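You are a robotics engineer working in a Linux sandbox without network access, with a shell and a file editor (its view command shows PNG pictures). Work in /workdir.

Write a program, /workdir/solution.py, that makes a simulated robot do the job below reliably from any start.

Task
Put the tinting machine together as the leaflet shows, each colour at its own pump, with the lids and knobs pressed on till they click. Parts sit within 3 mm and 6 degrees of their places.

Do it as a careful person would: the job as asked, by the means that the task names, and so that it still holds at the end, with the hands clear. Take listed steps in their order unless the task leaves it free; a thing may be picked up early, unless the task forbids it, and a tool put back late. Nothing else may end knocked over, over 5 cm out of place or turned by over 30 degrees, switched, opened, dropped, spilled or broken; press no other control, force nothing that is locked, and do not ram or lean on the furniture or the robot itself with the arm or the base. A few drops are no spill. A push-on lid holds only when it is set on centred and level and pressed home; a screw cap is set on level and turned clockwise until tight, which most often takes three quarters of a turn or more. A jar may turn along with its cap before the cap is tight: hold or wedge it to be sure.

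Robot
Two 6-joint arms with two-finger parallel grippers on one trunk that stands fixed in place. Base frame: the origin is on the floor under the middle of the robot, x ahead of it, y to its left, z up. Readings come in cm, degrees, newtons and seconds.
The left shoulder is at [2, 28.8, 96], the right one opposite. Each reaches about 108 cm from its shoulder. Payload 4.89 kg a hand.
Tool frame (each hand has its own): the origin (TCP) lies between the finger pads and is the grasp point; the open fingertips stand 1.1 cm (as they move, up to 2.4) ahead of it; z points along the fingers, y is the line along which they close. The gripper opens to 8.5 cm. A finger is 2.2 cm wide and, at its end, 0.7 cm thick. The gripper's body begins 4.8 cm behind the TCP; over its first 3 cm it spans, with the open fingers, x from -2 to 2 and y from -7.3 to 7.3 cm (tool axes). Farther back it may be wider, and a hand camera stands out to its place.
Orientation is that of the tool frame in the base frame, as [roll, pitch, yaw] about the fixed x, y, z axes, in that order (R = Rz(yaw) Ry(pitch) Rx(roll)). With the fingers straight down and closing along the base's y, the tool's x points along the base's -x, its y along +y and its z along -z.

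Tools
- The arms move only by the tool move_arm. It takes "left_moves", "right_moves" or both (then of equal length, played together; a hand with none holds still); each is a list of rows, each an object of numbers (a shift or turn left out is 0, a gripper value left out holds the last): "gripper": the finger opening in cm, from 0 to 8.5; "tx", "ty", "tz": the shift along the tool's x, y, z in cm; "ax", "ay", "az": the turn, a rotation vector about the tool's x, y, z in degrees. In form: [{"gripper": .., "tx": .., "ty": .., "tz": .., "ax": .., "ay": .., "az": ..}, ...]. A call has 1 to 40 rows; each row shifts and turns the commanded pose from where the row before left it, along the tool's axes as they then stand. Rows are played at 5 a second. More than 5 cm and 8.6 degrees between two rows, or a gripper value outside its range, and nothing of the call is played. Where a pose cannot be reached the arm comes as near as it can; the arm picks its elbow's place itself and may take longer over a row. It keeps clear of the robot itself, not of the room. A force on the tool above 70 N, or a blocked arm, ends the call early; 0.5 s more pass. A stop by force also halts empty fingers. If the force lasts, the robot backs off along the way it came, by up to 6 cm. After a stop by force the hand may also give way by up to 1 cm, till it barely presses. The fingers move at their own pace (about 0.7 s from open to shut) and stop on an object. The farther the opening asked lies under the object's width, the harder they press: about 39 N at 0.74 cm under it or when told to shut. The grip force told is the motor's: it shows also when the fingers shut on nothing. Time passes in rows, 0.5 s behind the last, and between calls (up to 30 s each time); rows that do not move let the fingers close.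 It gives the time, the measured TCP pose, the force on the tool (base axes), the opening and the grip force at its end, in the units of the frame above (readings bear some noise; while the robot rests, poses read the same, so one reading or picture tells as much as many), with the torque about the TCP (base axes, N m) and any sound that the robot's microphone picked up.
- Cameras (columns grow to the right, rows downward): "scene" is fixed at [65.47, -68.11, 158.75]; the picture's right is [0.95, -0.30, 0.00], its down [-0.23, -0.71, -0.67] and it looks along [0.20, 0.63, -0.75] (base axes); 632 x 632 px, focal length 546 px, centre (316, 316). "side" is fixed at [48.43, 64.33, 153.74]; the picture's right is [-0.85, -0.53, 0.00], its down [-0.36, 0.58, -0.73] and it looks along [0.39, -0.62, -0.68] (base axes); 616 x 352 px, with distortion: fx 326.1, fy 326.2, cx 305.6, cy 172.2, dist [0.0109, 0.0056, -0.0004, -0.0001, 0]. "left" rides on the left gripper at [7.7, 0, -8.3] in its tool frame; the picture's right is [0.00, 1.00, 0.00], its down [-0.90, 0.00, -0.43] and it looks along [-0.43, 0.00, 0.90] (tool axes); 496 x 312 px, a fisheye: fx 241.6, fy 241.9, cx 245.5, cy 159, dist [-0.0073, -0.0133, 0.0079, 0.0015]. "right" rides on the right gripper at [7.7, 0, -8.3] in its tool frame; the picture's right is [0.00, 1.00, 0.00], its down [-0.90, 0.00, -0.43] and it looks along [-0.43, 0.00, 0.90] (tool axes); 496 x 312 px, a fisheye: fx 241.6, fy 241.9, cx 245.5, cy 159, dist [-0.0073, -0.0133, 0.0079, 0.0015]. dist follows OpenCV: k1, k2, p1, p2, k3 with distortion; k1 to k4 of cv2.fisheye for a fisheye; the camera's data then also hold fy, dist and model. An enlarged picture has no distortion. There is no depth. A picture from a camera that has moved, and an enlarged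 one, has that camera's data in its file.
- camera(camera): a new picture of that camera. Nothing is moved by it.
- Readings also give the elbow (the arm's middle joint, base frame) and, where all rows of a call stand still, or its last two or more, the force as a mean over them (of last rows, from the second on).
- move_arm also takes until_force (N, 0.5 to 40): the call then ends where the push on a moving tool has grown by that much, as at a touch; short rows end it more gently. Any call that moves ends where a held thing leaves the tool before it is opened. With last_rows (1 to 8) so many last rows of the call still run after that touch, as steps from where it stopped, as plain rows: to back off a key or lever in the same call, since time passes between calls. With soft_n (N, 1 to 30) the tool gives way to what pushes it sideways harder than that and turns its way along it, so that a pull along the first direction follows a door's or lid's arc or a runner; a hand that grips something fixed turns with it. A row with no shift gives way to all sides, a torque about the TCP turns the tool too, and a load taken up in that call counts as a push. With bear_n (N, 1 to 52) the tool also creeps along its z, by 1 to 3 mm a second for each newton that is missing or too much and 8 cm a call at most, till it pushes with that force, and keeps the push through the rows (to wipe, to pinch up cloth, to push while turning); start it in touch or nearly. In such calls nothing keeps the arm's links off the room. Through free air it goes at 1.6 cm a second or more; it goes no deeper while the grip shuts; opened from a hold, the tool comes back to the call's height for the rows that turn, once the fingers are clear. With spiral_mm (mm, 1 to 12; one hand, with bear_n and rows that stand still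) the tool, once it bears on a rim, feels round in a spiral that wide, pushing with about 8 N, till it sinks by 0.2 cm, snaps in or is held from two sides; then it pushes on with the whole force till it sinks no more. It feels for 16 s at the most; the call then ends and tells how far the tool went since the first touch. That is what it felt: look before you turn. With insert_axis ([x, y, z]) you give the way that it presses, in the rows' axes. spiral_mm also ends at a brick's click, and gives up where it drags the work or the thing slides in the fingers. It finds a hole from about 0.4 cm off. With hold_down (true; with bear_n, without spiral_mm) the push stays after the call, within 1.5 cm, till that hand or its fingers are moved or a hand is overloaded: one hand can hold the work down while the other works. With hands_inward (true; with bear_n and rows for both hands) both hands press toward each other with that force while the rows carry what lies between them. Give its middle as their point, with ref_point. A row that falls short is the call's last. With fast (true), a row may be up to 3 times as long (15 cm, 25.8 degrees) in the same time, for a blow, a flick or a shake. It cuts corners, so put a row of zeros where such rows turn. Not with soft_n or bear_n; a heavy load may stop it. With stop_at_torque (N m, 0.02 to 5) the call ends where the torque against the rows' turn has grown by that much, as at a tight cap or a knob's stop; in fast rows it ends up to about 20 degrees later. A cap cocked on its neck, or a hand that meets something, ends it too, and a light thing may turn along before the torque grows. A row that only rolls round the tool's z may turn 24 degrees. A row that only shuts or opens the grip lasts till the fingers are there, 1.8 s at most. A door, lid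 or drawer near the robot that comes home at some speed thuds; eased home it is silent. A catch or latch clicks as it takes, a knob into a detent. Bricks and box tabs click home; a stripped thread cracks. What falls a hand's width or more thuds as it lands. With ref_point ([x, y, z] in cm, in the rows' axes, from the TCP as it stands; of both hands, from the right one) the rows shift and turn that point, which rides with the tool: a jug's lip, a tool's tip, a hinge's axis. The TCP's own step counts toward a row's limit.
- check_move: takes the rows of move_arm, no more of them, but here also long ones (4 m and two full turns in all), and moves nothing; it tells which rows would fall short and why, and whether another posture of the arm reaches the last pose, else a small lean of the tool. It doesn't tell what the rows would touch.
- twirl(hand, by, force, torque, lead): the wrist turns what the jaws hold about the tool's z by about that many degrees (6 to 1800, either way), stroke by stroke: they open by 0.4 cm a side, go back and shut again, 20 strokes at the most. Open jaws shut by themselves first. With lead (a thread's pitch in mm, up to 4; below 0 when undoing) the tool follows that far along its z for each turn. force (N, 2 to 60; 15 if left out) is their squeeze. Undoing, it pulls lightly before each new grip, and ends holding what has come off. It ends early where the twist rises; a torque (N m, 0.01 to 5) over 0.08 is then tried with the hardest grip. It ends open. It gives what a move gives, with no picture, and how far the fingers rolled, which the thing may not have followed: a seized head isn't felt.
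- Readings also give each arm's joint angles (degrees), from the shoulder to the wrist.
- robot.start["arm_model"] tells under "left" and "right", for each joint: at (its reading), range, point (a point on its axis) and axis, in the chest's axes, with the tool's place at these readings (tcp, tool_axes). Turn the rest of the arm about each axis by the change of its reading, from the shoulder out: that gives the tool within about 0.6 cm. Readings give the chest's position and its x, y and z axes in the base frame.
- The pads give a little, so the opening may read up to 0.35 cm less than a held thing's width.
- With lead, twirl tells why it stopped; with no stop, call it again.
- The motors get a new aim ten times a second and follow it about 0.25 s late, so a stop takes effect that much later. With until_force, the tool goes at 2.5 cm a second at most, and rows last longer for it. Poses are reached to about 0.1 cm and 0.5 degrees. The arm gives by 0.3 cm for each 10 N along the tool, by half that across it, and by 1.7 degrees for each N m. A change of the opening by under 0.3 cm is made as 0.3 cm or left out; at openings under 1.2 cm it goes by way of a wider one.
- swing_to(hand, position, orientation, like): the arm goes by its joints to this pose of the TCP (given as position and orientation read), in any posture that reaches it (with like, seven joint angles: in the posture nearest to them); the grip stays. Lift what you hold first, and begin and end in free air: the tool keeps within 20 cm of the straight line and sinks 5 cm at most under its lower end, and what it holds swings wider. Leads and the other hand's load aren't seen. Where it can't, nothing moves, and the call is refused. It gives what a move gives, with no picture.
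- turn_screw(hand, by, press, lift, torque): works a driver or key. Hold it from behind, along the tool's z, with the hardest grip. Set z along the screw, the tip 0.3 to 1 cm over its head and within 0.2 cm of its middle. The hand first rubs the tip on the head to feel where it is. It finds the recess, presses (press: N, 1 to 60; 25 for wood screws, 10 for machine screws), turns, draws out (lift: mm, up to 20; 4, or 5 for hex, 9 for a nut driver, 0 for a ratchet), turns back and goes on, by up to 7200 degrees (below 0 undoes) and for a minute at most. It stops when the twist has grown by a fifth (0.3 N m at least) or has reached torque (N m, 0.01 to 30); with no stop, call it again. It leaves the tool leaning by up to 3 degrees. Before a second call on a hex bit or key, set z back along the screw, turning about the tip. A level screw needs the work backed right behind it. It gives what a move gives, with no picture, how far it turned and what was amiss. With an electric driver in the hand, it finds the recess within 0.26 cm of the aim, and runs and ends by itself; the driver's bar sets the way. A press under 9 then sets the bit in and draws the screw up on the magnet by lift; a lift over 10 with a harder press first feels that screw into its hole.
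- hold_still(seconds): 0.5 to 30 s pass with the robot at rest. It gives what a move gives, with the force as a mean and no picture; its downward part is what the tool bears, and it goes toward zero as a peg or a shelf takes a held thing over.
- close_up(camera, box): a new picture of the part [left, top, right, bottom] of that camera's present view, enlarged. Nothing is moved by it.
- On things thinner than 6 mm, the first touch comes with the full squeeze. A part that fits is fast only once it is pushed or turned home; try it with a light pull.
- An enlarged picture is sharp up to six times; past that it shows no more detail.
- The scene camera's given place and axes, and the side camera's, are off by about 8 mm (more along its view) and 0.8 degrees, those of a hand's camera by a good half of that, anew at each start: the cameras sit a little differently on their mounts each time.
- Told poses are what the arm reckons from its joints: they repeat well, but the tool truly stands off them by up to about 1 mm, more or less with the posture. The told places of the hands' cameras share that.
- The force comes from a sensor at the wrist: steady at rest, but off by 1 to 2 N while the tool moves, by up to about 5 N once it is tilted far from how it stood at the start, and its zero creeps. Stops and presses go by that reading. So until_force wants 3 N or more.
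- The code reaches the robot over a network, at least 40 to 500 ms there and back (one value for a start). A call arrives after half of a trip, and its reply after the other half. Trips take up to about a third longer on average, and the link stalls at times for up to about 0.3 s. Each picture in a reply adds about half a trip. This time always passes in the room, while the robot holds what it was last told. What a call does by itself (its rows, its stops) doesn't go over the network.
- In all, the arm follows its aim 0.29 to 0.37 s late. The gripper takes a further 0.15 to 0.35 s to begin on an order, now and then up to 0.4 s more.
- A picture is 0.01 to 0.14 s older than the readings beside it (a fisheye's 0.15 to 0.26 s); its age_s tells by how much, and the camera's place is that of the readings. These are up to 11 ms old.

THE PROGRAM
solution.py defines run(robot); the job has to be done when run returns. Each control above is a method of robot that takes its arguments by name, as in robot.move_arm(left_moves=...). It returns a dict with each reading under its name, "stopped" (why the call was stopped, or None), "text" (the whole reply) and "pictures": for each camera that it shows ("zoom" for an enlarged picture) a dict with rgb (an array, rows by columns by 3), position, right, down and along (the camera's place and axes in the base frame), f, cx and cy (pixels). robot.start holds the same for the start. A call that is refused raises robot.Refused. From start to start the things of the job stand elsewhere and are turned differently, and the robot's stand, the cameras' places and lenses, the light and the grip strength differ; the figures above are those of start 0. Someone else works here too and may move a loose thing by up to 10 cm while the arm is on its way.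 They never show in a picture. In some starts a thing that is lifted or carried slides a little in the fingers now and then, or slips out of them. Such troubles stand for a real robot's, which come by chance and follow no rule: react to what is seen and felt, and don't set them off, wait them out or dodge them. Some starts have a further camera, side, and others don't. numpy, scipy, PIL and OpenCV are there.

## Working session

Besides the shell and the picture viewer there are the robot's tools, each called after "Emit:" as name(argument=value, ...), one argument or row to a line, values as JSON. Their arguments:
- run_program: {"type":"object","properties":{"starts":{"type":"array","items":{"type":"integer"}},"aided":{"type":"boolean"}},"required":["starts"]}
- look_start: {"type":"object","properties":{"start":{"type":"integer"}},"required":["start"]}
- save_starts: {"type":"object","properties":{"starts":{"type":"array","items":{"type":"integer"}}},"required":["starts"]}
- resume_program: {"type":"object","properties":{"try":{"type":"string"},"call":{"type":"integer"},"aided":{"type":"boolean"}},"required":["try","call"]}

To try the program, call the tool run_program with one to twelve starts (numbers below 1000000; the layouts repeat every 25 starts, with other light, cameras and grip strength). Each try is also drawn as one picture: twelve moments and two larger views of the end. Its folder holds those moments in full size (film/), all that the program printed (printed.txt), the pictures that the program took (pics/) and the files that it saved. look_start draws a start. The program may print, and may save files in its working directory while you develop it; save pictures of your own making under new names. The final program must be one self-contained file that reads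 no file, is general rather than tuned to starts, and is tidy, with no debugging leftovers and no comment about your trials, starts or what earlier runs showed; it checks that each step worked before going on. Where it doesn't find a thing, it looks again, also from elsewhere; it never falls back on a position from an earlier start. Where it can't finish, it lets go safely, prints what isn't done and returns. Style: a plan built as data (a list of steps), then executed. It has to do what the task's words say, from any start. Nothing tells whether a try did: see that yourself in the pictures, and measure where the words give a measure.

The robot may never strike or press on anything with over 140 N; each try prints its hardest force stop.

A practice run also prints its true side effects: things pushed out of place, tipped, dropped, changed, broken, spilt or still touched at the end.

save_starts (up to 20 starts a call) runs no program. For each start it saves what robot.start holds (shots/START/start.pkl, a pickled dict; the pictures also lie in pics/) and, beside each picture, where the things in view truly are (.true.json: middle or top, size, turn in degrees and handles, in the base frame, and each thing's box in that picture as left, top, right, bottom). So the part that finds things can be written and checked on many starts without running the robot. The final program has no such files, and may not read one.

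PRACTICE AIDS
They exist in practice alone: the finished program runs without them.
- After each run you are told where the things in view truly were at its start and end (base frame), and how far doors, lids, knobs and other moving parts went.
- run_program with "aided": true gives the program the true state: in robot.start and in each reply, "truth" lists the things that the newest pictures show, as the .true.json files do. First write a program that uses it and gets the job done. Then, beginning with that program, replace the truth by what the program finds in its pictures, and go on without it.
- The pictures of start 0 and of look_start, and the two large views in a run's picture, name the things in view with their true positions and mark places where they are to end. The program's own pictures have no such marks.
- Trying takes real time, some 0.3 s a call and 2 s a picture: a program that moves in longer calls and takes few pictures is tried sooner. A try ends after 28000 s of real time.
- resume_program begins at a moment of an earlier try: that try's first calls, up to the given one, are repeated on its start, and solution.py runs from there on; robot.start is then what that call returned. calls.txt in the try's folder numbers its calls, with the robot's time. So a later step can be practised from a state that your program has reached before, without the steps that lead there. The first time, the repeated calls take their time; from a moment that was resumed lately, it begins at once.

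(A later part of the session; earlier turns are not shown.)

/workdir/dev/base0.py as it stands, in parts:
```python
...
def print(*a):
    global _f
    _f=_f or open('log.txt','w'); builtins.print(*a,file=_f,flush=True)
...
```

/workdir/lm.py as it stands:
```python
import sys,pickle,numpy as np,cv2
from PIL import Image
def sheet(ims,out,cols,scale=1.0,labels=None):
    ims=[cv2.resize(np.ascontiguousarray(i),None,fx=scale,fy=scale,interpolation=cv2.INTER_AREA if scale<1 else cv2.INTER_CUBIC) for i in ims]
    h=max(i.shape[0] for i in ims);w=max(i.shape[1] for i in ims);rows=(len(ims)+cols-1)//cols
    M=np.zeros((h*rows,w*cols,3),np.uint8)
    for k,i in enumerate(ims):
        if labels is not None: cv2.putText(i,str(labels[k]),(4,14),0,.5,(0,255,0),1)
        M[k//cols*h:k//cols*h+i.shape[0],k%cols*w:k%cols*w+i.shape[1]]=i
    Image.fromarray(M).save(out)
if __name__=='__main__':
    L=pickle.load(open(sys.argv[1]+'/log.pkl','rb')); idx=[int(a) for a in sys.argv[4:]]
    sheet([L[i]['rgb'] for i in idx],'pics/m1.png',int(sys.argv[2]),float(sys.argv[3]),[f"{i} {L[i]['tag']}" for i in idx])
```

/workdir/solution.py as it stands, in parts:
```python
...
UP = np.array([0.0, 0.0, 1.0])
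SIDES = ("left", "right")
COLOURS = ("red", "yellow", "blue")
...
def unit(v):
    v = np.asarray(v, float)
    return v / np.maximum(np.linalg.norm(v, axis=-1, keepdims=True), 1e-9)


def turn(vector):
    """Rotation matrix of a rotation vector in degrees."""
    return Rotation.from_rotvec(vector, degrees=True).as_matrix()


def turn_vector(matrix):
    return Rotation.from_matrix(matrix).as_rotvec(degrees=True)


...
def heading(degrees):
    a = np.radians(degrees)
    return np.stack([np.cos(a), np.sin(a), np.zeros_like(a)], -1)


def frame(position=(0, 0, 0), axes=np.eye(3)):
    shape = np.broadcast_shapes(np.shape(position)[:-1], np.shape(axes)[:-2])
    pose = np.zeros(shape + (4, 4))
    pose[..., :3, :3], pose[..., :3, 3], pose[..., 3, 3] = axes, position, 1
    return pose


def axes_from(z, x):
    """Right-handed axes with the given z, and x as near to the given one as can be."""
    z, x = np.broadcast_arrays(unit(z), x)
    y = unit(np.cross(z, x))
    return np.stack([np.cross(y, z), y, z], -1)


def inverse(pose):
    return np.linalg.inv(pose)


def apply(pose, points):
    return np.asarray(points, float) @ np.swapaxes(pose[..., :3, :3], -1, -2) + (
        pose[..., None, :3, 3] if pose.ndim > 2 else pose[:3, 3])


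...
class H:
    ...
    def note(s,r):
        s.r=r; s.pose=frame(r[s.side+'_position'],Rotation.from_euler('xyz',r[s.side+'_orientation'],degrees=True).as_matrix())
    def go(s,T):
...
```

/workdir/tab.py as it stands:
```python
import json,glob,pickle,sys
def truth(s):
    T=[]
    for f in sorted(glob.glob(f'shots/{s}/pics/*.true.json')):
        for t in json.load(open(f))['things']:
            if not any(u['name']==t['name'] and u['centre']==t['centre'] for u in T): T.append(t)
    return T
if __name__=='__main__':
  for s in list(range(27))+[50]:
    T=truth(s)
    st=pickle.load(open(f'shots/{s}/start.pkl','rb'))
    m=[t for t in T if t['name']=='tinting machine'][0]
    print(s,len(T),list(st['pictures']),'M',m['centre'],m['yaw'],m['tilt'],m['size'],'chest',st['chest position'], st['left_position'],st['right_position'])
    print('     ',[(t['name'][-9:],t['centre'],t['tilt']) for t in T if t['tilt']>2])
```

```bash
cd /workdir
cat > dev/p2_shapes.py <<'E'

# ------------------------------------------------------------------ solids

@dataclass
class Lines:
    """Samples along the edges of a solid, as seen from one eye point."""
    points: np.ndarray
    along: np.ndarray     # the edge's direction
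    out: np.ndarray       # a direction that leads out of the solid
    strong: np.ndarray    # an outline or a change of paint, not just a crease
    paint: np.ndarray     # the paint inside an outline, else ""

    def __getitem__(self, keep):
        return Lines(*(column[keep] for column in vars(self).values()))

    @staticmethod
    def join(pieces):
        return Lines(*map(np.concatenate, zip(*(vars(piece).values() for piece in pieces))))


class Lathe:
    """A solid of revolution. Its profile is rows of (r, z, paint of the face that follows)."""

    def __init__(self, profile, at=(0, 0, 0), seen=True):
        self.at, self.seen = np.array(at, float), seen
        self.rz = np.array([row[:2] for row in profile], float)
        self.paint = np.array([row[2] for row in profile[:-1]])
        self.step = np.diff(self.rz, axis=0)
        self.length = np.linalg.norm(self.step, axis=1)
        self.normal = unit(self.step[:, ::-1] * [1, -1])
        corners = np.flatnonzero(self.rz[1:-1, 0] > 0) + 1
        counts = np.clip(np.round(self.rz[corners, 0] * 12 + 18).astype(int), 0, 48)
        self.corner = np.repeat(corners, counts)
        self.corner_way = heading(np.concatenate([np.arange(n) * 360 / n for n in counts]))
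        sides = np.flatnonzero(np.abs(self.step[:, 1]) > 0.2)
        counts = np.ceil(self.length[sides] / 0.31).astype(int)
        self.side = np.repeat(sides, counts)
        self.side_part = np.concatenate([[]] + [(np.arange(n) + 0.5) / n for n in counts])

    def _spin(self, rz, way):
        return rz[:, :1] * way + rz[:, 1:] * UP

    def lines(self, eye):
        eye, k, way = eye - self.at, self.corner, self.corner_way
        points = self._spin(self.rz[k], way)
        normals = [self._spin(self.normal[k + d], way) for d in (-1, 0)]
        before, after = (np.sum(n * (eye - points), 1) > 0 for n in normals)
        outline = before != after
        strong = outline | (self.paint[k - 1] != self.paint[k])
        paint = np.where(outline, self.paint[np.where(before, k - 1, k)], "")
        pieces = [Lines(points + self.at, np.cross(UP, way), unit(sum(normals)), strong, paint)[before | after]]
        k = self.side
        rz, normal = self.rz[k] + self.side_part[:, None] * self.step[k], self.normal[k]
        cosine = (rz[:, 0] - normal[:, 1] * (eye[2] - rz[:, 1]) / normal[:, 0]) / max(np.hypot(*eye[:2]), 1e-6)
        for sign in (-1, 1):
            way = heading(np.degrees(np.arctan2(eye[1], eye[0]) + sign * np.arccos(np.clip(cosine, -1, 1))))
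            pieces.append(Lines(self._spin(rz, way) + self.at, unit(self._spin(self.step[k], way)),
                                self._spin(normal, way), np.ones(len(k), bool), self.paint[k])
                          [(np.abs(cosine) < 1) & (normal[:, 0] > 0)])
        return Lines.join(pieces)

    def hides(self, points, eye):
        """Whether the solid lies between the points and the eye."""
        p, d = (points - self.at)[:, None], (eye - points)[:, None]
        (r, z), (dr, dz) = self.rz[:-1].T, self.step.T
        dz = np.where(np.abs(dz) < 1e-3, 1e-3, dz)
        r0, r1 = r + (p[..., 2] - z) * dr / dz, d[..., 2] * dr / dz
        a = d[..., 0] ** 2 + d[..., 1] ** 2 - r1 ** 2
        b = p[..., 0] * d[..., 0] + p[..., 1] * d[..., 1] - r0 * r1
        square = b * b - a * (p[..., 0] ** 2 + p[..., 1] ** 2 - r0 ** 2)
        hidden = np.zeros(len(points), bool)
        for sign in (-1, 1):
            t = (sign * np.sqrt(np.maximum(square, 0)) - b) / np.where(a == 0, 1e-9, a)
            part = (p[..., 2] + t * d[..., 2] - z) / dz
            hidden |= np.any((square > 0) & (t > 0) & (t < 1) & (part >= 0) & (part <= 1), 1)
        return hidden

    def skin(self, spacing):
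        """Points spread over the surface, their normals and their paints."""
        area = 2 * np.pi * (self.rz[:-1, 0] + self.step[:, 0] / 2) * self.length
        n = np.arange(int(area.sum() / spacing ** 2) + 4) + 0.5
        place = np.interp(n / len(n) * area.sum(), np.r_[0, np.cumsum(area)], np.arange(len(self.rz)))
        k, way = place.astype(int), heading(n * 137.508)
        rz = self.rz[k] + (place - k)[:, None] * self.step[k]
        return self._spin(rz, way) + self.at, self._spin(self.normal[k], way), self.paint[k]

    def corners(self):
        return np.concatenate([self._spin(self.rz, way) + self.at for way in heading(np.arange(0, 360, 22.5))])

    def distance(self, points):
        """Distance from the profile, taken as filled up to the axis; below zero inside."""
        p = points - self.at
        r, z = np.hypot(p[..., 0], p[..., 1])[..., None], p[..., 2:]
        sides = np.flatnonzero(self.step[:, 1] > 0)
        low, high = self.rz[sides], self.rz[sides + 1]
        radial = r - np.maximum(low[:, 0], high[:, 0])
        axial = np.maximum(low[:, 1] - z, z - high[:, 1])
        outside = np.hypot(np.maximum(radial, 0), np.maximum(axial, 0))
        return (outside + np.minimum(np.maximum(radial, axial), 0)).min(-1)


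class Prism:
    """A convex outline in the x-z plane, counterclockwise, drawn out along y and then placed."""

    def __init__(self, outline, half, paint, pose=np.eye(4), seen=True):
        self.paint, self.seen = paint, seen
        ring = np.insert(np.array(outline, float), 1, 0, axis=1)
        n, side = len(ring), np.array([0, half, 0.0])
        self.vertices = apply(pose, np.r_[ring - side, ring + side])
        normals = np.r_[unit(np.cross([0, 1, 0], np.roll(ring, -1, 0) - ring)), [[0, -1, 0], [0, 1, 0]]]
        self.normal = normals @ pose[:3, :3].T
        self.level = (self.vertices @ self.normal.T).max(0)
        edges = np.array([row for k in range(n) for row in (
            (k, (k + 1) % n, k, n), (n + k, n + (k + 1) % n, k, n + 1), (k, n + k, (k - 1) % n, k))])
        start, step = self.vertices[edges[:, 0]], self.vertices[edges[:, 1]] - self.vertices[edges[:, 0]]
        counts = np.round(np.linalg.norm(step, axis=1) ** 0.8 / 0.41).astype(int)
        k = np.repeat(np.arange(len(edges)), counts)
        part = np.concatenate([(np.arange(c) + 0.5) / max(c, 1) for c in counts])
        self.points, self.along, self.faces = start[k] + part[:, None] * step[k], unit(step[k]), edges[k, 2:]

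    def lines(self, eye):
        facing = (self.normal @ eye > self.level)[self.faces]
        outline = facing[:, 0] != facing[:, 1]
        return Lines(self.points, self.along, unit(self.normal[self.faces].sum(1)), outline,
                     np.where(outline, self.paint, ""))[facing.any(1)]

    def hides(self, points, eye):
        room, rate = self.level - points @ self.normal.T, (eye - points) @ self.normal.T
        t = room / np.where(rate == 0, 1e-9, rate)
        return np.where(rate < 0, t, 0).max(1).clip(0) < np.where(rate >= 0, t, 1).min(1).clip(None, 1)

    def skin(self, spacing):
        low, high = self.vertices.min(0), self.vertices.max(0)
        counts = np.ceil((high - low) / spacing).astype(int)
        grid = low + (np.indices(counts).reshape(3, -1).T + 0.5) / counts * (high - low)
        depth = self.level - grid @ self.normal.T
        point, face = np.nonzero((depth < spacing * 0.7) & (depth.min(1, keepdims=True) > 0))
        return (grid[point] + depth[point, face, None] * self.normal[face], self.normal[face],
                np.full(len(face), self.paint))

    def corners(self):
        return self.vertices

    def distance(self, points):
        return (points @ self.normal.T - self.level).max(-1)


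def box(x, y, z, paint="", seen=False):
    """A block given by its ranges along the three axes."""
    outline = [(x[0], z[0]), (x[1], z[0]), (x[1], z[1]), (x[0], z[1])]
    return Prism(outline, (y[1] - y[0]) / 2, paint, frame([0, (y[0] + y[1]) / 2, 0]), seen)


class Shape:
    """A rigid thing made of solids."""

    def __init__(self, solids, spacing=0.6):
        self.solids = solids
        self.corners = np.concatenate([solid.corners() for solid in solids])
        self.middle = (self.corners.min(0) + self.corners.max(0)) / 2
        self.radius = np.linalg.norm(self.corners - self.middle, axis=1).max()
        self.height = self.corners[:, 2].max()
        self.skin, self.normals, self.paints = map(np.concatenate, zip(*(s.skin(spacing) for s in solids)))

    def hides(self, points, eye):
        ray = unit(eye - points)
        near = np.linalg.norm(np.cross(self.middle - points, ray), axis=1) < self.radius
        hidden = np.zeros(len(points), bool)
        if near.any():
            hidden[near] = np.any([solid.hides(points[near], eye) for solid in self.solids], 0)
        return hidden

    def lines(self, eye):
        lines = Lines.join([solid.lines(eye) for solid in self.solids if solid.seen])
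        return lines[~self.hides(lines.points + 0.02 * lines.out, eye)]

    def distance(self, points):
        return np.min([solid.distance(points) for solid in self.solids], 0)

E
cat > dev/dims.py <<'E'
def canister(d,c):
    return Shape([Lathe([(0,0,c),(d['r0'],0,c),(2.6,d['z0'],c),(2.6,d['z1'],c),(d['r1'],7.6,c),(d['r2'],7.6,c),(d['r3'],d['z3'],c),(d['r3'],d['zf'],c),(0,d['zf'],c)])])
def lid(d,c='black'):
    return Shape([Lathe([(d['rh'],d['zi'],c),(2.65,d['zi'],c),(2.65,0,c),(d['R'],0,c),(d['R'],d['z1'],c),(d['r1'],d['z2'],c),(d['r2'],d['z2'],c),(d['r3'],d['H'],c),(d['rh'],d['H'],c),(d['rh'],d['zi'],c)])])
def knob(d,c='grey'):
    return Shape([Lathe([(0,1.2,c),(d['rh'],1.2,c),(d['rh'],d['zh'],c),(d['rc'],0,c),(d['rn'],0,c),(d['rn'],d['zn'],c),(1.3,d['z1'],c),(1.3,d['z2'],c),(d['rt'],1.8,c),(0,1.8,c)])])
def plunger(d,c):
    w='white';r=d['r']
    return Shape([Lathe([(0,0,w),(d['r0'],0,w),(r,d['z0'],w),(r,d['a'],'black'),(r,d['b'],w),(r,d['c'],'black'),(r,d['d'],w),(r,d['zh'],c),(d['R'],d['zh'],c),(d['R'],d['z1'],c),(d['rt'],6.6,c),(0,6.6,c)])])
def paddle(d,c='white'):
    R=d['R']
    o=[(-d['r0'],0),(d['r0'],0),(R,d['z0']),(R,d['z1']),(0,d['z2']),(-R,d['z1']),(-R,d['z0'])]
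    return Shape([Lathe([(0,0,c),(d['r'],0,c),(d['r'],d['z3'],c),(d['rt'],9.7,c),(0,9.7,c)])]+[Prism(o,d['t'],c,frame(axes=turn([0,0,a]))) for a in (0,90)])
def machine(d,c=None):
    H=d['H'];s=[box((-d['L'],d['L']),(-d['W'],d['W']),(0,H),'white',True)]
    for x,c in zip((-d['p'],0,d['p']),COLOURS):
        k='black';st='steel'
        s.append(Lathe([(d['ri'],0,k),(d['ro'],0,k),(d['ro'],d['h1'],k),(d['r1'],d['h'],k),(d['r2'],d['h'],k),(d['ri'],d['h2'],k),(d['ri'],0,k),(d['ri']+.01,0,k)][:-1],(x,d['yr'],H)))
        s.append(Lathe([(0,0,st),(d['rf'],0,st),(d['rf'],d['zf'],st),(d['rp'],d['zf2'],st),(d['rp'],d['b0'],c),(d['rp'],d['b1'],st),(d['rp'],d['T'],st),(d['rc'],d['T'],st),(d['rb'],d['T']-d['dc'],k),(d['rb'],1,k),(0,1,k)],(x,d['yp'],H)))
        s.append(Lathe([(0,0,'white'),(d['rd'],0,c),(0,0.03,c)],(x+d['xd'],d['yd'],H)))
        s.append(box((x-.3,x+.3),(-7.4,d['yp']),(H+.3,H+1.7)))
        s.append(box((x-.4,x+.4),(d['yp'],d['yr']-3),(H,H+.8)))
    return Shape(s,1.2)
D=dict(canister=dict(r0=2.48,z0=.2,z1=7.3,r1=2.48,r2=2.4,r3=2.3,z3=7.45,zf=.3),
 lid=dict(rh=.5,zi=.9,R=2.95,z1=1.1,r1=2.85,z2=1.2,r2=.9,r3=.8,H=1.5),
 knob=dict(rh=.45,zh=.1,rc=.53,rn=.8,zn=.45,z1=.6,z2=1.62,rt=1.15),
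 plunger=dict(r=.625,r0=.5,z0=.15,a=.5,b=.7,c=1.1,d=1.3,zh=5,R=1.2,z1=6.25,rt=1.0),
 paddle=dict(R=2.2,r0=2.0,z0=.3,z1=3.9,z2=5.15,r=.42,z3=9.35,rt=.27,t=.13),
 machine=dict(H=2.1,L=14,W=6.2,p=9,ri=2.7,ro=3.2,h1=1.3,h=1.4,r1=3.1,r2=2.85,h2=1.25,yr=2.0,rf=1.4,zf=.3,zf2=.45,rp=1.1,b0=4,b1=5.2,T=6.1,rc=.85,rb=.68,dc=.15,yp=-4,rd=.9,xd=2.9,yd=-4))
E
cat > dev/p3_view.py <<'E'

# ------------------------------------------------------------------ pictures

def fingertip(width):
    """How far the fingertips stand ahead of the TCP at this opening."""
    return np.sqrt(32.6 - (width / 2 - 0.51) ** 2) - 3.21


def hand_solids(width):
    """Fingers, knuckles and palm in the tool frame, a little oversize: what blocks the hand's camera."""
    half, tip, solids = width / 2, fingertip(width), [box((-2.1, 2.1), (-4.2, 4.2), (-10, -4.7))]
    for sign in (-1, 1):
        solids.append(box((-1.2, 1.2), sorted([sign * (half + 0.02), sign * (half + 1.4)]), (tip - 4, tip + 0.15)))
        solids.append(box((-2, 2), sorted([sign * min(half, 1.5), sign * (half + 3.8)]), (-8, tip - 3.8)))
    return solids


def ramp(x, zero, one):
    return np.clip((x - zero) / (one - zero), 0, 1)


class View:
    """An undistorted picture from a hand's camera."""

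    def __init__(self, picture, tool, width, mount):
        self.rgb, self.tool, self.mount = picture["rgb"], tool, mount
        self.f, self.centre = picture["f"], np.array([picture["cx"], picture["cy"]]) - 0.5
        self.size = np.array(self.rgb.shape[1::-1])
        self.fingers, self.layers = hand_solids(width), {}

    @property
    def pose(self):
        return self.tool @ self.mount.pose

    def project(self, points):
        p = (points - self.pose[:3, 3]) @ self.pose[:3, :3]
        return self.centre + self.f * p[..., :2] / np.maximum(p[..., 2:], 0.1)

    def rays(self, pixels):
        p = (np.asarray(pixels, float) - self.centre) / self.f
        return np.concatenate([p, np.ones_like(p[..., :1])], -1) @ self.pose[:3, :3].T

    def shows(self, points, others=()):
        """Whether points lie in the picture, and behind neither the fingers nor the other things."""
        pixels, eye = self.project(points), self.pose[:3, 3]
        shown = np.all((pixels > 3) & (pixels < self.size - 4), -1)
        for solids, pose in [(self.fingers, self.tool)] + [([o.shape], o.pose) for o in others]:
            back = inverse(pose)
            for solid in solids:
                shown[shown] = ~solid.hides(apply(back, points[shown]), apply(back, eye))
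        return shown

    def blurred(self, level):
        if level not in self.layers:
            self.layers[level] = cv2.GaussianBlur(self.rgb.astype(np.float32), (0, 0), 0.8 * 2 ** level)
        return self.layers[level]

    def paint(self, name):
        return np.ones(self.rgb.shape[:2],np.float32)


def sample(image, pixels):
    """Bilinear samples of an image at pixels of any array shape."""
    flat = pixels.reshape(-1, 2).astype(np.float32)
    padded = np.resize(flat, (len(flat) // 1024 + 1, 1024, 2))
    values = cv2.remap(image, padded, None, cv2.INTER_LINEAR, borderMode=cv2.BORDER_REPLICATE)
    return values.reshape(-1, *image.shape[2:])[:len(flat)].reshape(pixels.shape[:-1] + image.shape[2:])


@dataclass
class Match:
    """How the edges in a picture lie against those of a model."""
    points: np.ndarray    # in the base frame
    pull: np.ndarray      # unit direction across the edge and the line of sight
    offset: np.ndarray    # how far along it the picture's edge lies, in cm
    weight: np.ndarray
    strong: np.ndarray
    noise: np.ndarray     # the uncertainty of the offset, in cm

    def normal_equations(self, about):
        """For a small shift and turn (radians) of the model, in the axes of the pose `about`."""
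        jacobian = np.c_[self.pull @ about[:3, :3], np.cross(self.points - about[:3, 3], self.pull) @ about[:3, :3]]
        weight = self.weight * np.where(self.strong, 1, 0.5) / self.noise ** 2 / np.sqrt(len(self.weight) + 20)
        return jacobian.T @ (jacobian * weight[:, None]), jacobian.T @ (weight * self.offset)


def match(view, shape, pose, reach, others=()):
    """Looks for each visible edge of the model within about `reach` cm of where it should be."""
    camera = view.pose
    lines = shape.lines(apply(inverse(pose), camera[:3, 3]))
    lines = lines[view.shows(apply(pose, lines.points + 0.03 * lines.out), others)]
    points, along, out = apply(pose, lines.points), lines.along @ pose[:3, :3].T, lines.out @ pose[:3, :3].T
    if len(points) < 8:
        return None
    pull = unit(np.cross(along, points - camera[:3, 3]))
    pull *= np.where(np.sum(pull * out, 1) < 0, -1, 1)[:, None]
    pixels = view.project(points)
    tangent = unit(view.project(points + 0.01 * along) - pixels)
    normal = tangent[:, ::-1] * [1, -1]
    scale = np.sum((view.project(points + 0.01 * pull) - pixels) * normal, 1) / 0.01
    normal, scale = normal * np.sign(scale)[:, None], np.abs(scale) + 1e-6
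    sigma = max(reach * np.median(scale), 1.0)
    level = int(np.clip(np.floor(np.log2(max(sigma / 3, np.median(scale) / 45))), 0, 3))
    stride, count = 2 ** level, int(2.5 * sigma / 2 ** level) + 3
    steps = np.arange(-count, count + 1.0) * stride
    line = pixels[:, None] + steps[:, None] * normal[:, None]
    strips = [sample(view.blurred(level), line + k * stride * tangent[:, None]) for k in (-1.5, 0, 1.5)]
    profile = sum(strips) / 3
    light = profile.mean(2)[:, 1:-1] + 30
    across = np.linalg.norm(profile[:, 2:] - profile[:, :-2], axis=2) / light
    askew = np.linalg.norm(strips[2] - strips[0], axis=2)[:, 2:-2] / light[:, 1:-1] / 1.5
    a, b, c = across[:, :-2], across[:, 1:-1], across[:, 2:]
    place = steps[2:-2] + stride * np.clip(0.5 * (a - c) / np.minimum(a - 2 * b + c, -1e-6), -0.5, 0.5)
    strength = np.where((b > a) & (b >= c), b * b / (b * b + 0.12 ** 2 + 4 * askew ** 2), 0)
    for name in set(lines.paint) - {""}:
        rows = lines.paint == name
        strength[rows] *= 0.35 + 0.65 * sample(view.paint(name), line[rows, :-4])
    vote = strength * np.exp(-0.5 * (place / sigma) ** 2)
    sharp = vote ** 2
    return Match(points, pull, (sharp * place).sum(1) / (sharp.sum(1) + 1e-9) / scale, vote.max(1),
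                 lines.strong, np.hypot(0.35 / scale, 0.008))


def nudged(pose, step):
    return pose @ frame(step[:3], turn(np.degrees(step[3:])))


def departure(pose, prior):
    offset = inverse(prior) @ pose
    return np.r_[offset[:3, 3], np.radians(turn_vector(offset[:3, :3]))]

E
cat > dev/fitdims.py <<'E'
import sys,pickle,json,time
for f in ('p1_math','p2_shapes','dims','p3_view'): exec(open(f'dev/{f}.py').read())
sys.path.insert(0,'.'); from tab import truth; from lm import sheet
np.set_printoptions(precision=3,suppress=True,linewidth=200)
MOUNT=frame([7.7,0,-8.3],np.array([[0,1,0],[-.9023,0,-.4311],[-.4311,0,.9023]]).T)
MOUNT[:3,:3]=axes_from(MOUNT[:3,2],MOUNT[:3,0])
class Mt:
    def __init__(s): s.pose=MOUNT.copy()
def tool_of(l,cam=False):
    if cam: return frame(l['position'],axes_from(l['along'],l['right']))@inverse(MOUNT)
    if 'tool' in l: return l['tool']
    r=l['read'];h=l['cam'];return frame(r[h+'_position'],Rotation.from_euler('xyz',r[h+'_orientation'],degrees=True).as_matrix())
def overlay(v,items,up=1):
    im=cv2.resize(v.rgb,None,fx=up,fy=up,interpolation=cv2.INTER_CUBIC)
    for shape,pose in items:
        l=shape.lines(apply(inverse(pose),v.pose[:3,3])); p=apply(pose,l.points); ok=v.shows(p)
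        for q,s in zip(v.project(p[ok]),l.strong[ok]):
            q=(q+.5)*up-.5; cv2.circle(im,(int(q[0]*16),int(q[1]*16)),10,(0,255,0) if s else (255,0,255),-1,cv2.LINE_AA,4)
    return im
def bundle(objs,views,mounts,free,reaches,vn=(0.02,0.03),verbose=True):
    """objs: dict(kind,c,pose,views idx,prior sig). free: list of (kind,key). per-view pose slack vn"""
    base=[v.tool.copy() for v in views]; D0={k:dict(v) for k,v in D.items()}
    no=len(objs)*6; nm=12; nv=len(views)*6; N=no+nm+nv+len(free); hs=list(SIDES)
    for reach in reaches:
        Hm=np.zeros((N,N)); g=np.zeros(N); sc=[]; res=[]
        for i,o in enumerate(objs):
            mk=globals()[o['kind']]; sh=mk(D[o['kind']],o['c']); o['shape']=sh
            fr=[(j,k) for j,(kd,k) in enumerate(free) if kd==o['kind']]
            pert={j:mk(dict(D[o['kind']],**{k:D[o['kind']][k]+1e-3}),o['c']) for j,k in fr}
            for vi in o['views']:
                v=views[vi]; m=match(v,sh,o['pose'],reach*o.get('rs',1))
                if m is None: continue
                def J(ab): return np.c_[m.pull@ab[:3,:3],np.cross(m.points-ab[:3,3],m.pull)@ab[:3,:3]]
                A=np.zeros((len(m.points),N)); A[:,6*i:6*i+6]=J(o['pose']); h=hs.index(v.side)
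                A[:,no+6*h:no+6*h+6]=-J(v.pose); A[:,no+nm+6*vi:no+nm+6*vi+6]=-J(v.tool)
                eye=apply(inverse(o['pose']),v.pose[:3,3])
                if fr:
                    from scipy.spatial import cKDTree
                    for j,k in fr:
                        P=apply(o['pose'],Lines.join([s.lines(eye) for s in pert[j].solids if s.seen]).points)
                        dd,ii=cKDTree(P).query(m.points); A[:,no+nm+nv+j]=np.where(dd<.006,np.sum((P[ii]-m.points)*m.pull,1)/1e-3,0)
                w=m.weight*np.where(m.strong,1,.5)/m.noise**2/np.sqrt(len(m.weight)+20)
                Hm+=A.T@(A*w[:,None]); g+=A.T@(w*m.offset); sc.append(m.weight[m.strong].mean()); res.append(np.sqrt(np.sum(m.weight*m.offset**2)/m.weight.sum()))
            s=np.array(o['sig']); ix=np.arange(6*i,6*i+6); Hm[ix,ix]+=1/s**2; g[ix]-=departure(o['pose'],o['prior'])/s**2
        for h in range(2):
            s=np.r_[[.4]*3,[.008]*3]; ix=np.arange(no+6*h,no+6*h+6); Hm[ix,ix]+=1/s**2; g[ix]-=departure(mounts[hs[h]].pose,MOUNT)/s**2
        for vi,v in enumerate(views):
            s=np.r_[[vn[0]]*3,[np.radians(vn[1])]*3]; ix=np.arange(no+nm+6*vi,no+nm+6*vi+6); Hm[ix,ix]+=1/s**2; g[ix]-=departure(v.tool,base[vi])/s**2
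        for j,(kd,k) in enumerate(free):
            ix=no+nm+nv+j; Hm[ix,ix]+=1/.1**2; g[ix]-=(D[kd][k]-D0[kd][k])/.1**2
        x=np.linalg.solve(Hm,g)
        for i,o in enumerate(objs): o['pose']=nudged(o['pose'],x[6*i:6*i+6])
        for h in range(2): mounts[hs[h]].pose=nudged(mounts[hs[h]].pose,x[no+6*h:no+6*h+6])
        for vi,v in enumerate(views): v.tool=nudged(v.tool,x[no+nm+6*vi:no+nm+6*vi+6])
        for j,(kd,k) in enumerate(free): D[kd][k]+=x[no+nm+nv+j]
    dep=np.array([departure(v.tool,b) for v,b in zip(views,base)])
    if verbose: print('score',np.mean(sc).round(3),'res',np.mean(res).round(4),'view slack rms',np.sqrt((dep[:,:3]**2).mean()).round(4),np.degrees(np.sqrt((dep[:,3:]**2).mean())).round(4))
    for v,b in zip(views,base): v.fit=v.tool; v.tool=b
def load(run,cam=False,keep=lambda l:True):
    L=[l for l in pickle.load(open(run+'/log.pkl','rb')) if keep(l)]; mounts={h:Mt() for h in SIDES}; views=[]
    for l in L:
        v=View(l,tool_of(l,cam),8.5,mounts[l['cam']]); v.side=l['cam']; v.tag=l['tag']; views.append(v)
    return views,mounts
def mobj(s,views):
    t=[t for t in truth(s) if 'machine' in t['name']][0]; R=turn([0,0,t['yaw']]); P=frame(np.array(t['centre'])+R@[0,.6,-4.1],R)
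    return dict(kind='machine',c=None,pose=P,prior=P,views=views,sig=[.3,.3,.05,.003,.003,.02])
E
cat > dev/t3.py <<'E'
exec(open('dev/fitdims.py').read())
views,mounts=load('runs/005_start19',keep=lambda l:'machine' in l['tag'])
o=mobj(19,range(len(views))); t=time.time()
bundle([o],views,mounts,[],[.5,.5,.4,.3,.3,.2,.2,.15,.1]); print(time.time()-t)
fr=[('machine',k) for k in D['machine']]
bundle([o],views,mounts,fr,[.15,.15,.1,.1,.07,.05,.05,.03,.03])
print({k:round(float(v),2) for k,v in D['machine'].items()}); print(o['pose'][:3,3],departure(mounts['right'].pose,MOUNT))
for v in views: v.tool=v.fit
sheet([overlay(views[i],[(o['shape'],o['pose'])]) for i in (0,2,4,6,9,12)],'pics/m1.png',3,1.2)
E
python3 dev/t3.py
```

```text
score 0.505 res 0.071 view slack rms 0.0296 0.0318
1.1435143947601318
score 0.506 res 0.0441 view slack rms 0.0069 0.007
{'H': 2.29, 'L': 14.09, 'W': 6.19, 'p': 9.0, 'ri': 2.68, 'ro': 3.1, 'h1': 0.79, 'h': 1.41, 'r1': 3.0, 'r2': 2.83, 'h2': 1.18, 'yr': 2.23, 'rf': 1.41, 'zf': 0.3, 'zf2': 0.25, 'rp': 1.1, 'b0': 3.89, 'b1': 5.06, 'T': 5.92, 'rc': 0.76, 'rb': 0.65, 'dc': 0.14, 'yp': -4.02, 'rd': 0.9, 'xd': 2.9, 'yd': -4.0}
[82.306 -3.631 80.953] [ 0.155 -0.162  0.126  0.002  0.    -0.007]
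```

View /workdir/pics/m1.png

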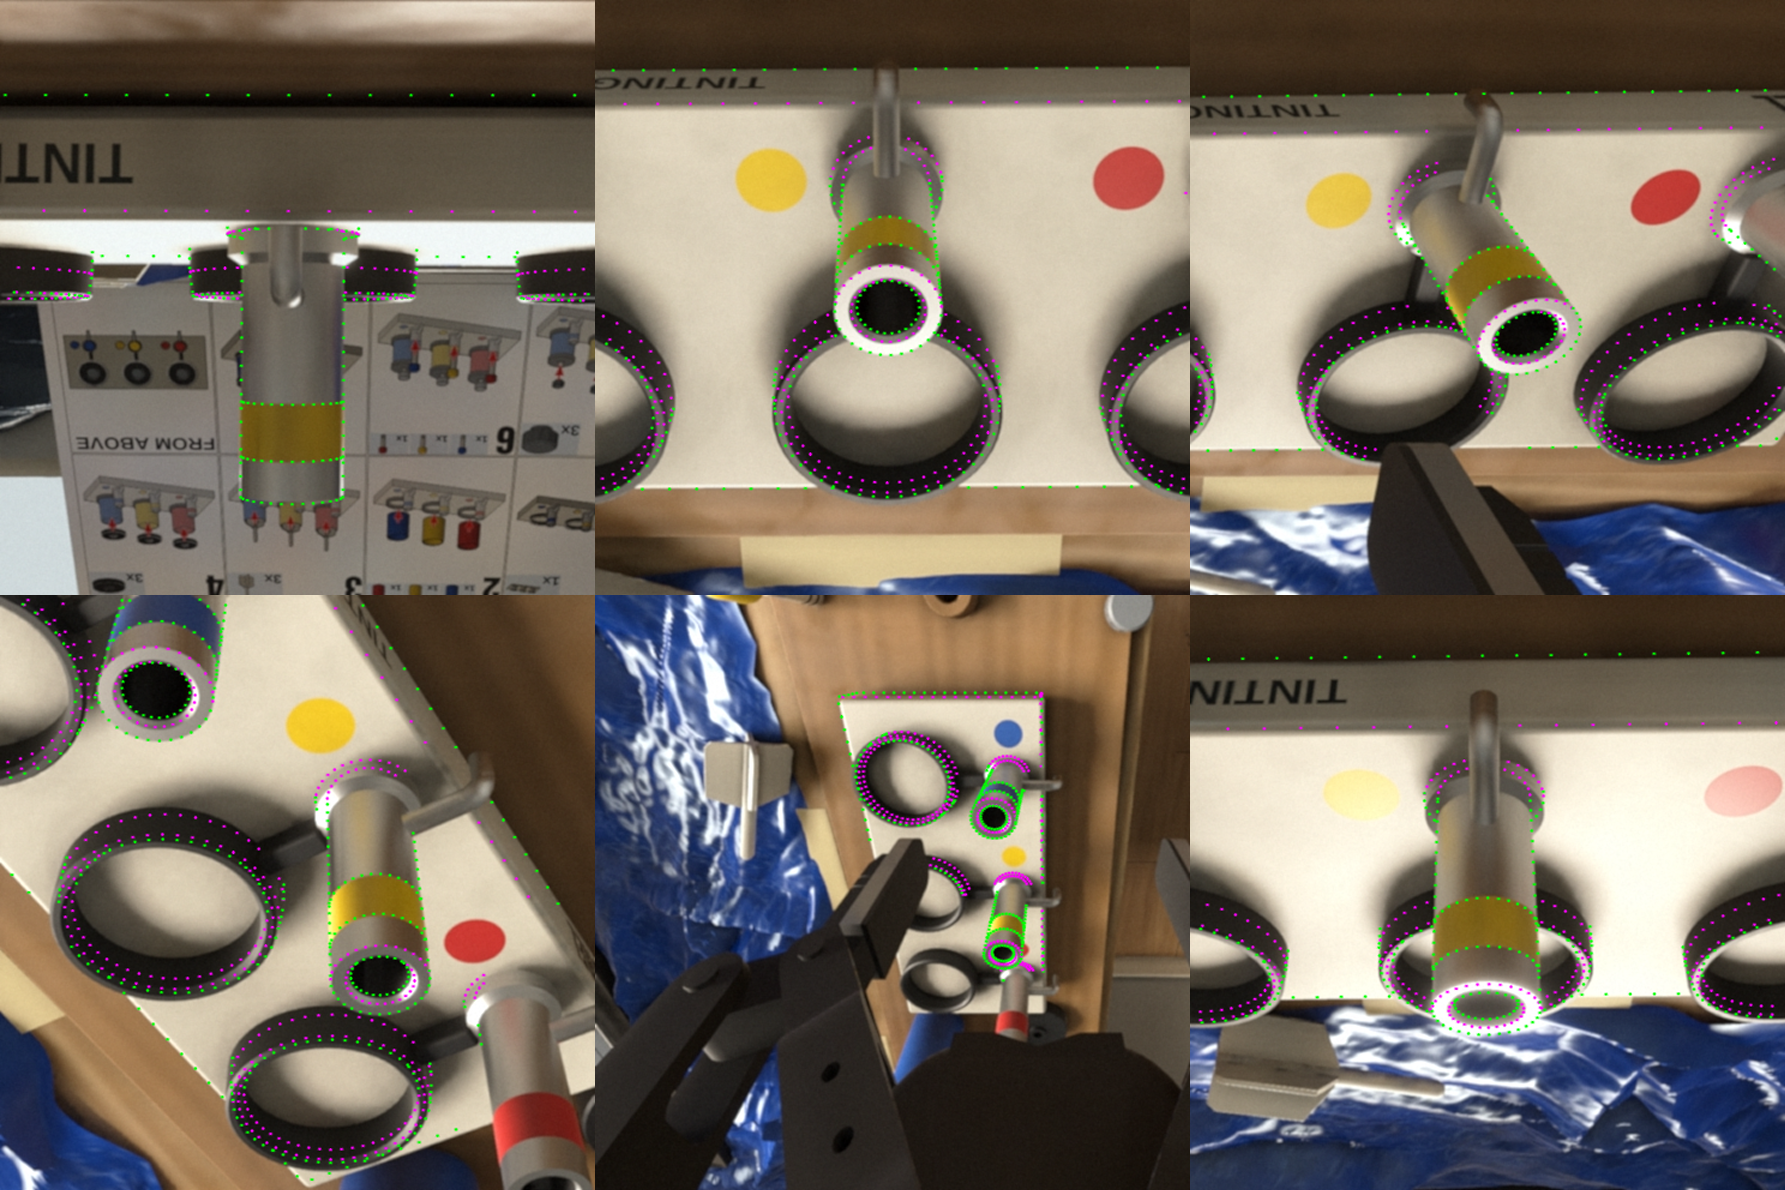

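```bash
cd /workdir; python3 - <<'E'
s=open('dev/p2_shapes.py').read()
s=s.replace("return lines[~self.hides(lines.points + 0.02 * lines.out, eye)]","return lines[~self.hides(lines.points + 0.015 * lines.out + 0.05 * unit(eye - lines.points), eye)]")
open('dev/p2_shapes.py','w').write(s)
s=open('dev/dims.py').read()
s=s.replace("(0,H),'white',True)","(.3,H),'white',False)").replace("machine=dict(H=2.1,L=14,W=6.2,p=9,ri=2.7,ro=3.2,h1=1.3,h=1.4,r1=3.1,r2=2.85,h2=1.25,yr=2.0,rf=1.4,zf=.3,zf2=.45,rp=1.1,b0=4,b1=5.2,T=6.1,rc=.85,rb=.68,dc=.15,yp=-4,","machine=dict(H=2.4,L=14,W=6.2,p=9,ri=2.68,ro=3.1,h1=1.2,h=1.3,r1=3.0,r2=2.83,h2=1.1,yr=2.2,rf=1.4,zf=.3,zf2=.45,rp=1.1,b0=3.8,b1=5.0,T=5.8,rc=.76,rb=.65,dc=.14,yp=-4,")
open('dev/dims.py','w').write(s)
E
cat > dev/t3.py <<'E'
exec(open('dev/fitdims.py').read())
cam=len(sys.argv)>1
views,mounts=load('runs/005_start19',cam,keep=lambda l:l['tag']!='hand')
o=mobj(19,[i for i,v in enumerate(views) if 'machine' in v.tag]); o['sig'][2]=.001
bundle([o],views,mounts,[],[.5,.5,.4,.3,.3,.2,.2,.15,.1])
fr=[('machine',k) for k in D['machine'] if k not in('L','W','yp')]
bundle([o],views,mounts,fr,[.1,.1,.07,.05,.05,.03,.03,.02,.02])
print({k:round(float(v),2) for k,v in D['machine'].items()}); print(o['pose'][:3,3],departure(mounts['right'].pose,MOUNT))
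objs=[o]
for t in truth(19):
    k=[k for k in ('paddle','plunger','knob','lid','canister') if k in t['name']]
    if not k or t['tilt'] not in (0,180): continue
    k=k[0]; R=turn([0,0,t['yaw']])@turn([t['tilt'],0,0]); P=frame(np.array(t['centre'])-R@[0,0,t['size'][2]/2],R); P[2,3]=80.9 if t['tilt']==0 else 81.8
    vs=[i for i,v in enumerate(views) if t['name'] in v.tag and np.all(np.abs(v.project(np.array(t['centre']))-248)<120) and i not in (0,3,4,7,37,38,40)]
    objs.append(dict(kind=k,c={'paddle':'white','knob':'grey','lid':'black'}.get(k,t['name'].split()[0]),pose=P,prior=P,views=vs,sig=[.1,.1,.01,.002,.002,.1]))
bundle(objs,views,mounts,[],[.4,.4,.3,.3,.2,.2,.15,.1,.1])
fr=[(kd,k) for kd in D for k in D[kd] if kd!='machine' and k not in('zf','zi')]
bundle(objs,views,mounts,fr,[.1,.1,.07,.07,.05,.05,.03,.03,.02,.02])
for kd in D: print(kd,{k:round(float(v),2) for k,v in D[kd].items()})
print([departure(m.pose,MOUNT) for m in mounts.values()])
print(np.array([departure(o['pose'],o['prior'])[:3] for o in objs]).T)
for v in views: v.tool=v.fit
ims=[overlay(views[i],[(o['shape'],o['pose']) for o in objs if i in o['views']]) for i in (1,24,5,30,6,35,39,44,41,52,12,8)]
sheet(ims,'pics/m1.png',4,1)
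E
python3 dev/t3.py cam | grep score;python3 dev/t3.py
```

```text
score 0.59 res 0.0638 view slack rms 0.007 0.0087
score 0.568 res 0.0404 view slack rms 0.003 0.0028
score 0.734 res 0.0339 view slack rms 0.0108 0.0069
score 0.63 res 0.0189 view slack rms 0.0082 0.0047
score 0.589 res 0.0641 view slack rms 0.0066 0.0088
score 0.572 res 0.0405 view slack rms 0.0029 0.0025
{'H': 2.6, 'L': 14.0, 'W': 6.2, 'p': 8.99, 'ri': 2.77, 'ro': 3.05, 'h1': 1.13, 'h': 1.09, 'r1': 2.92, 'r2': 2.88, 'h2': 0.93, 'yr': 2.33, 'rf': 1.4, 'zf': 0.46, 'zf2': 0.19, 'rp': 1.1, 'b0': 3.6, 'b1': 4.77, 'T': 5.61, 'rc': 0.76, 'rb': 0.65, 'dc': 0.13, 'yp': -4.0, 'rd': 0.87, 'xd': 2.89, 'yd': -4.21}
[82.328 -3.579 80.9  ] [ 0.083 -0.158  0.201  0.004  0.004 -0.006]
score 0.735 res 0.0337 view slack rms 0.0091 0.0069
score 0.633 res 0.0188 view slack rms 0.0063 0.0039
canister {'r0': 2.46, 'z0': 0.14, 'z1': 7.14, 'r1': 2.53, 'r2': 2.39, 'r3': 2.28, 'z3': 7.51, 'zf': 0.3}
lid {'rh': 0.47, 'zi': 0.9, 'R': 2.94, 'z1': 1.1, 'r1': 2.86, 'z2': 1.19, 'r2': 0.89, 'r3': 0.8, 'H': 1.49}
knob {'rh': 0.42, 'zh': 0.05, 'rc': 0.52, 'rn': 0.8, 'zn': 0.39, 'z1': 0.56, 'z2': 1.67, 'rt': 1.15}
plunger {'r': 0.65, 'r0': 0.47, 'z0': 0.12, 'a': 0.52, 'b': 0.69, 'c': 1.12, 'd': 1.28, 'zh': 5.01, 'R': 1.19, 'z1': 6.34, 'rt': 1.01}
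paddle {'R': 2.15, 'r0': 1.91, 'z0': 0.34, 'z1': 4.0, 'z2': 5.29, 'r': 0.37, 'z3': 9.49, 'rt': 0.26, 't': 0.14}
machine {'H': 2.6, 'L': 14.0, 'W': 6.2, 'p': 8.99, 'ri': 2.77, 'ro': 3.05, 'h1': 1.13, 'h': 1.09, 'r1': 2.92, 'r2': 2.88, 'h2': 0.93, 'yr': 2.33, 'rf': 1.4, 'zf': 0.46, 'zf2': 0.19, 'rp': 1.1, 'b0': 3.6, 'b1': 4.77, 'T': 5.61, 'rc': 0.76, 'rb': 0.65, 'dc': 0.13, 'yp': -4.0, 'rd': 0.87, 'xd': 2.89, 'yd': -4.21}
[array([-0.113, -0.124, -0.239, -0.002,  0.002, -0.004]), array([ 0.062, -0.21 ,  0.223,  0.002,  0.004, -0.007])]
[[-0.099 -0.047 -0.035 -0.049 -0.046 -0.075 -0.012 -0.008 -0.039 -0.04   0.015  0.003 -0.001  0.063]
 [ 0.136 -0.045  0.058 -0.003  0.044 -0.006 -0.037  0.04  -0.053  0.03  -0.017 -0.024 -0.041 -0.013]
 [-0.    -0.005  0.001  0.     0.002  0.002  0.003 -0.002 -0.     0.006  0.005  0.001  0.002 -0.001]]
```

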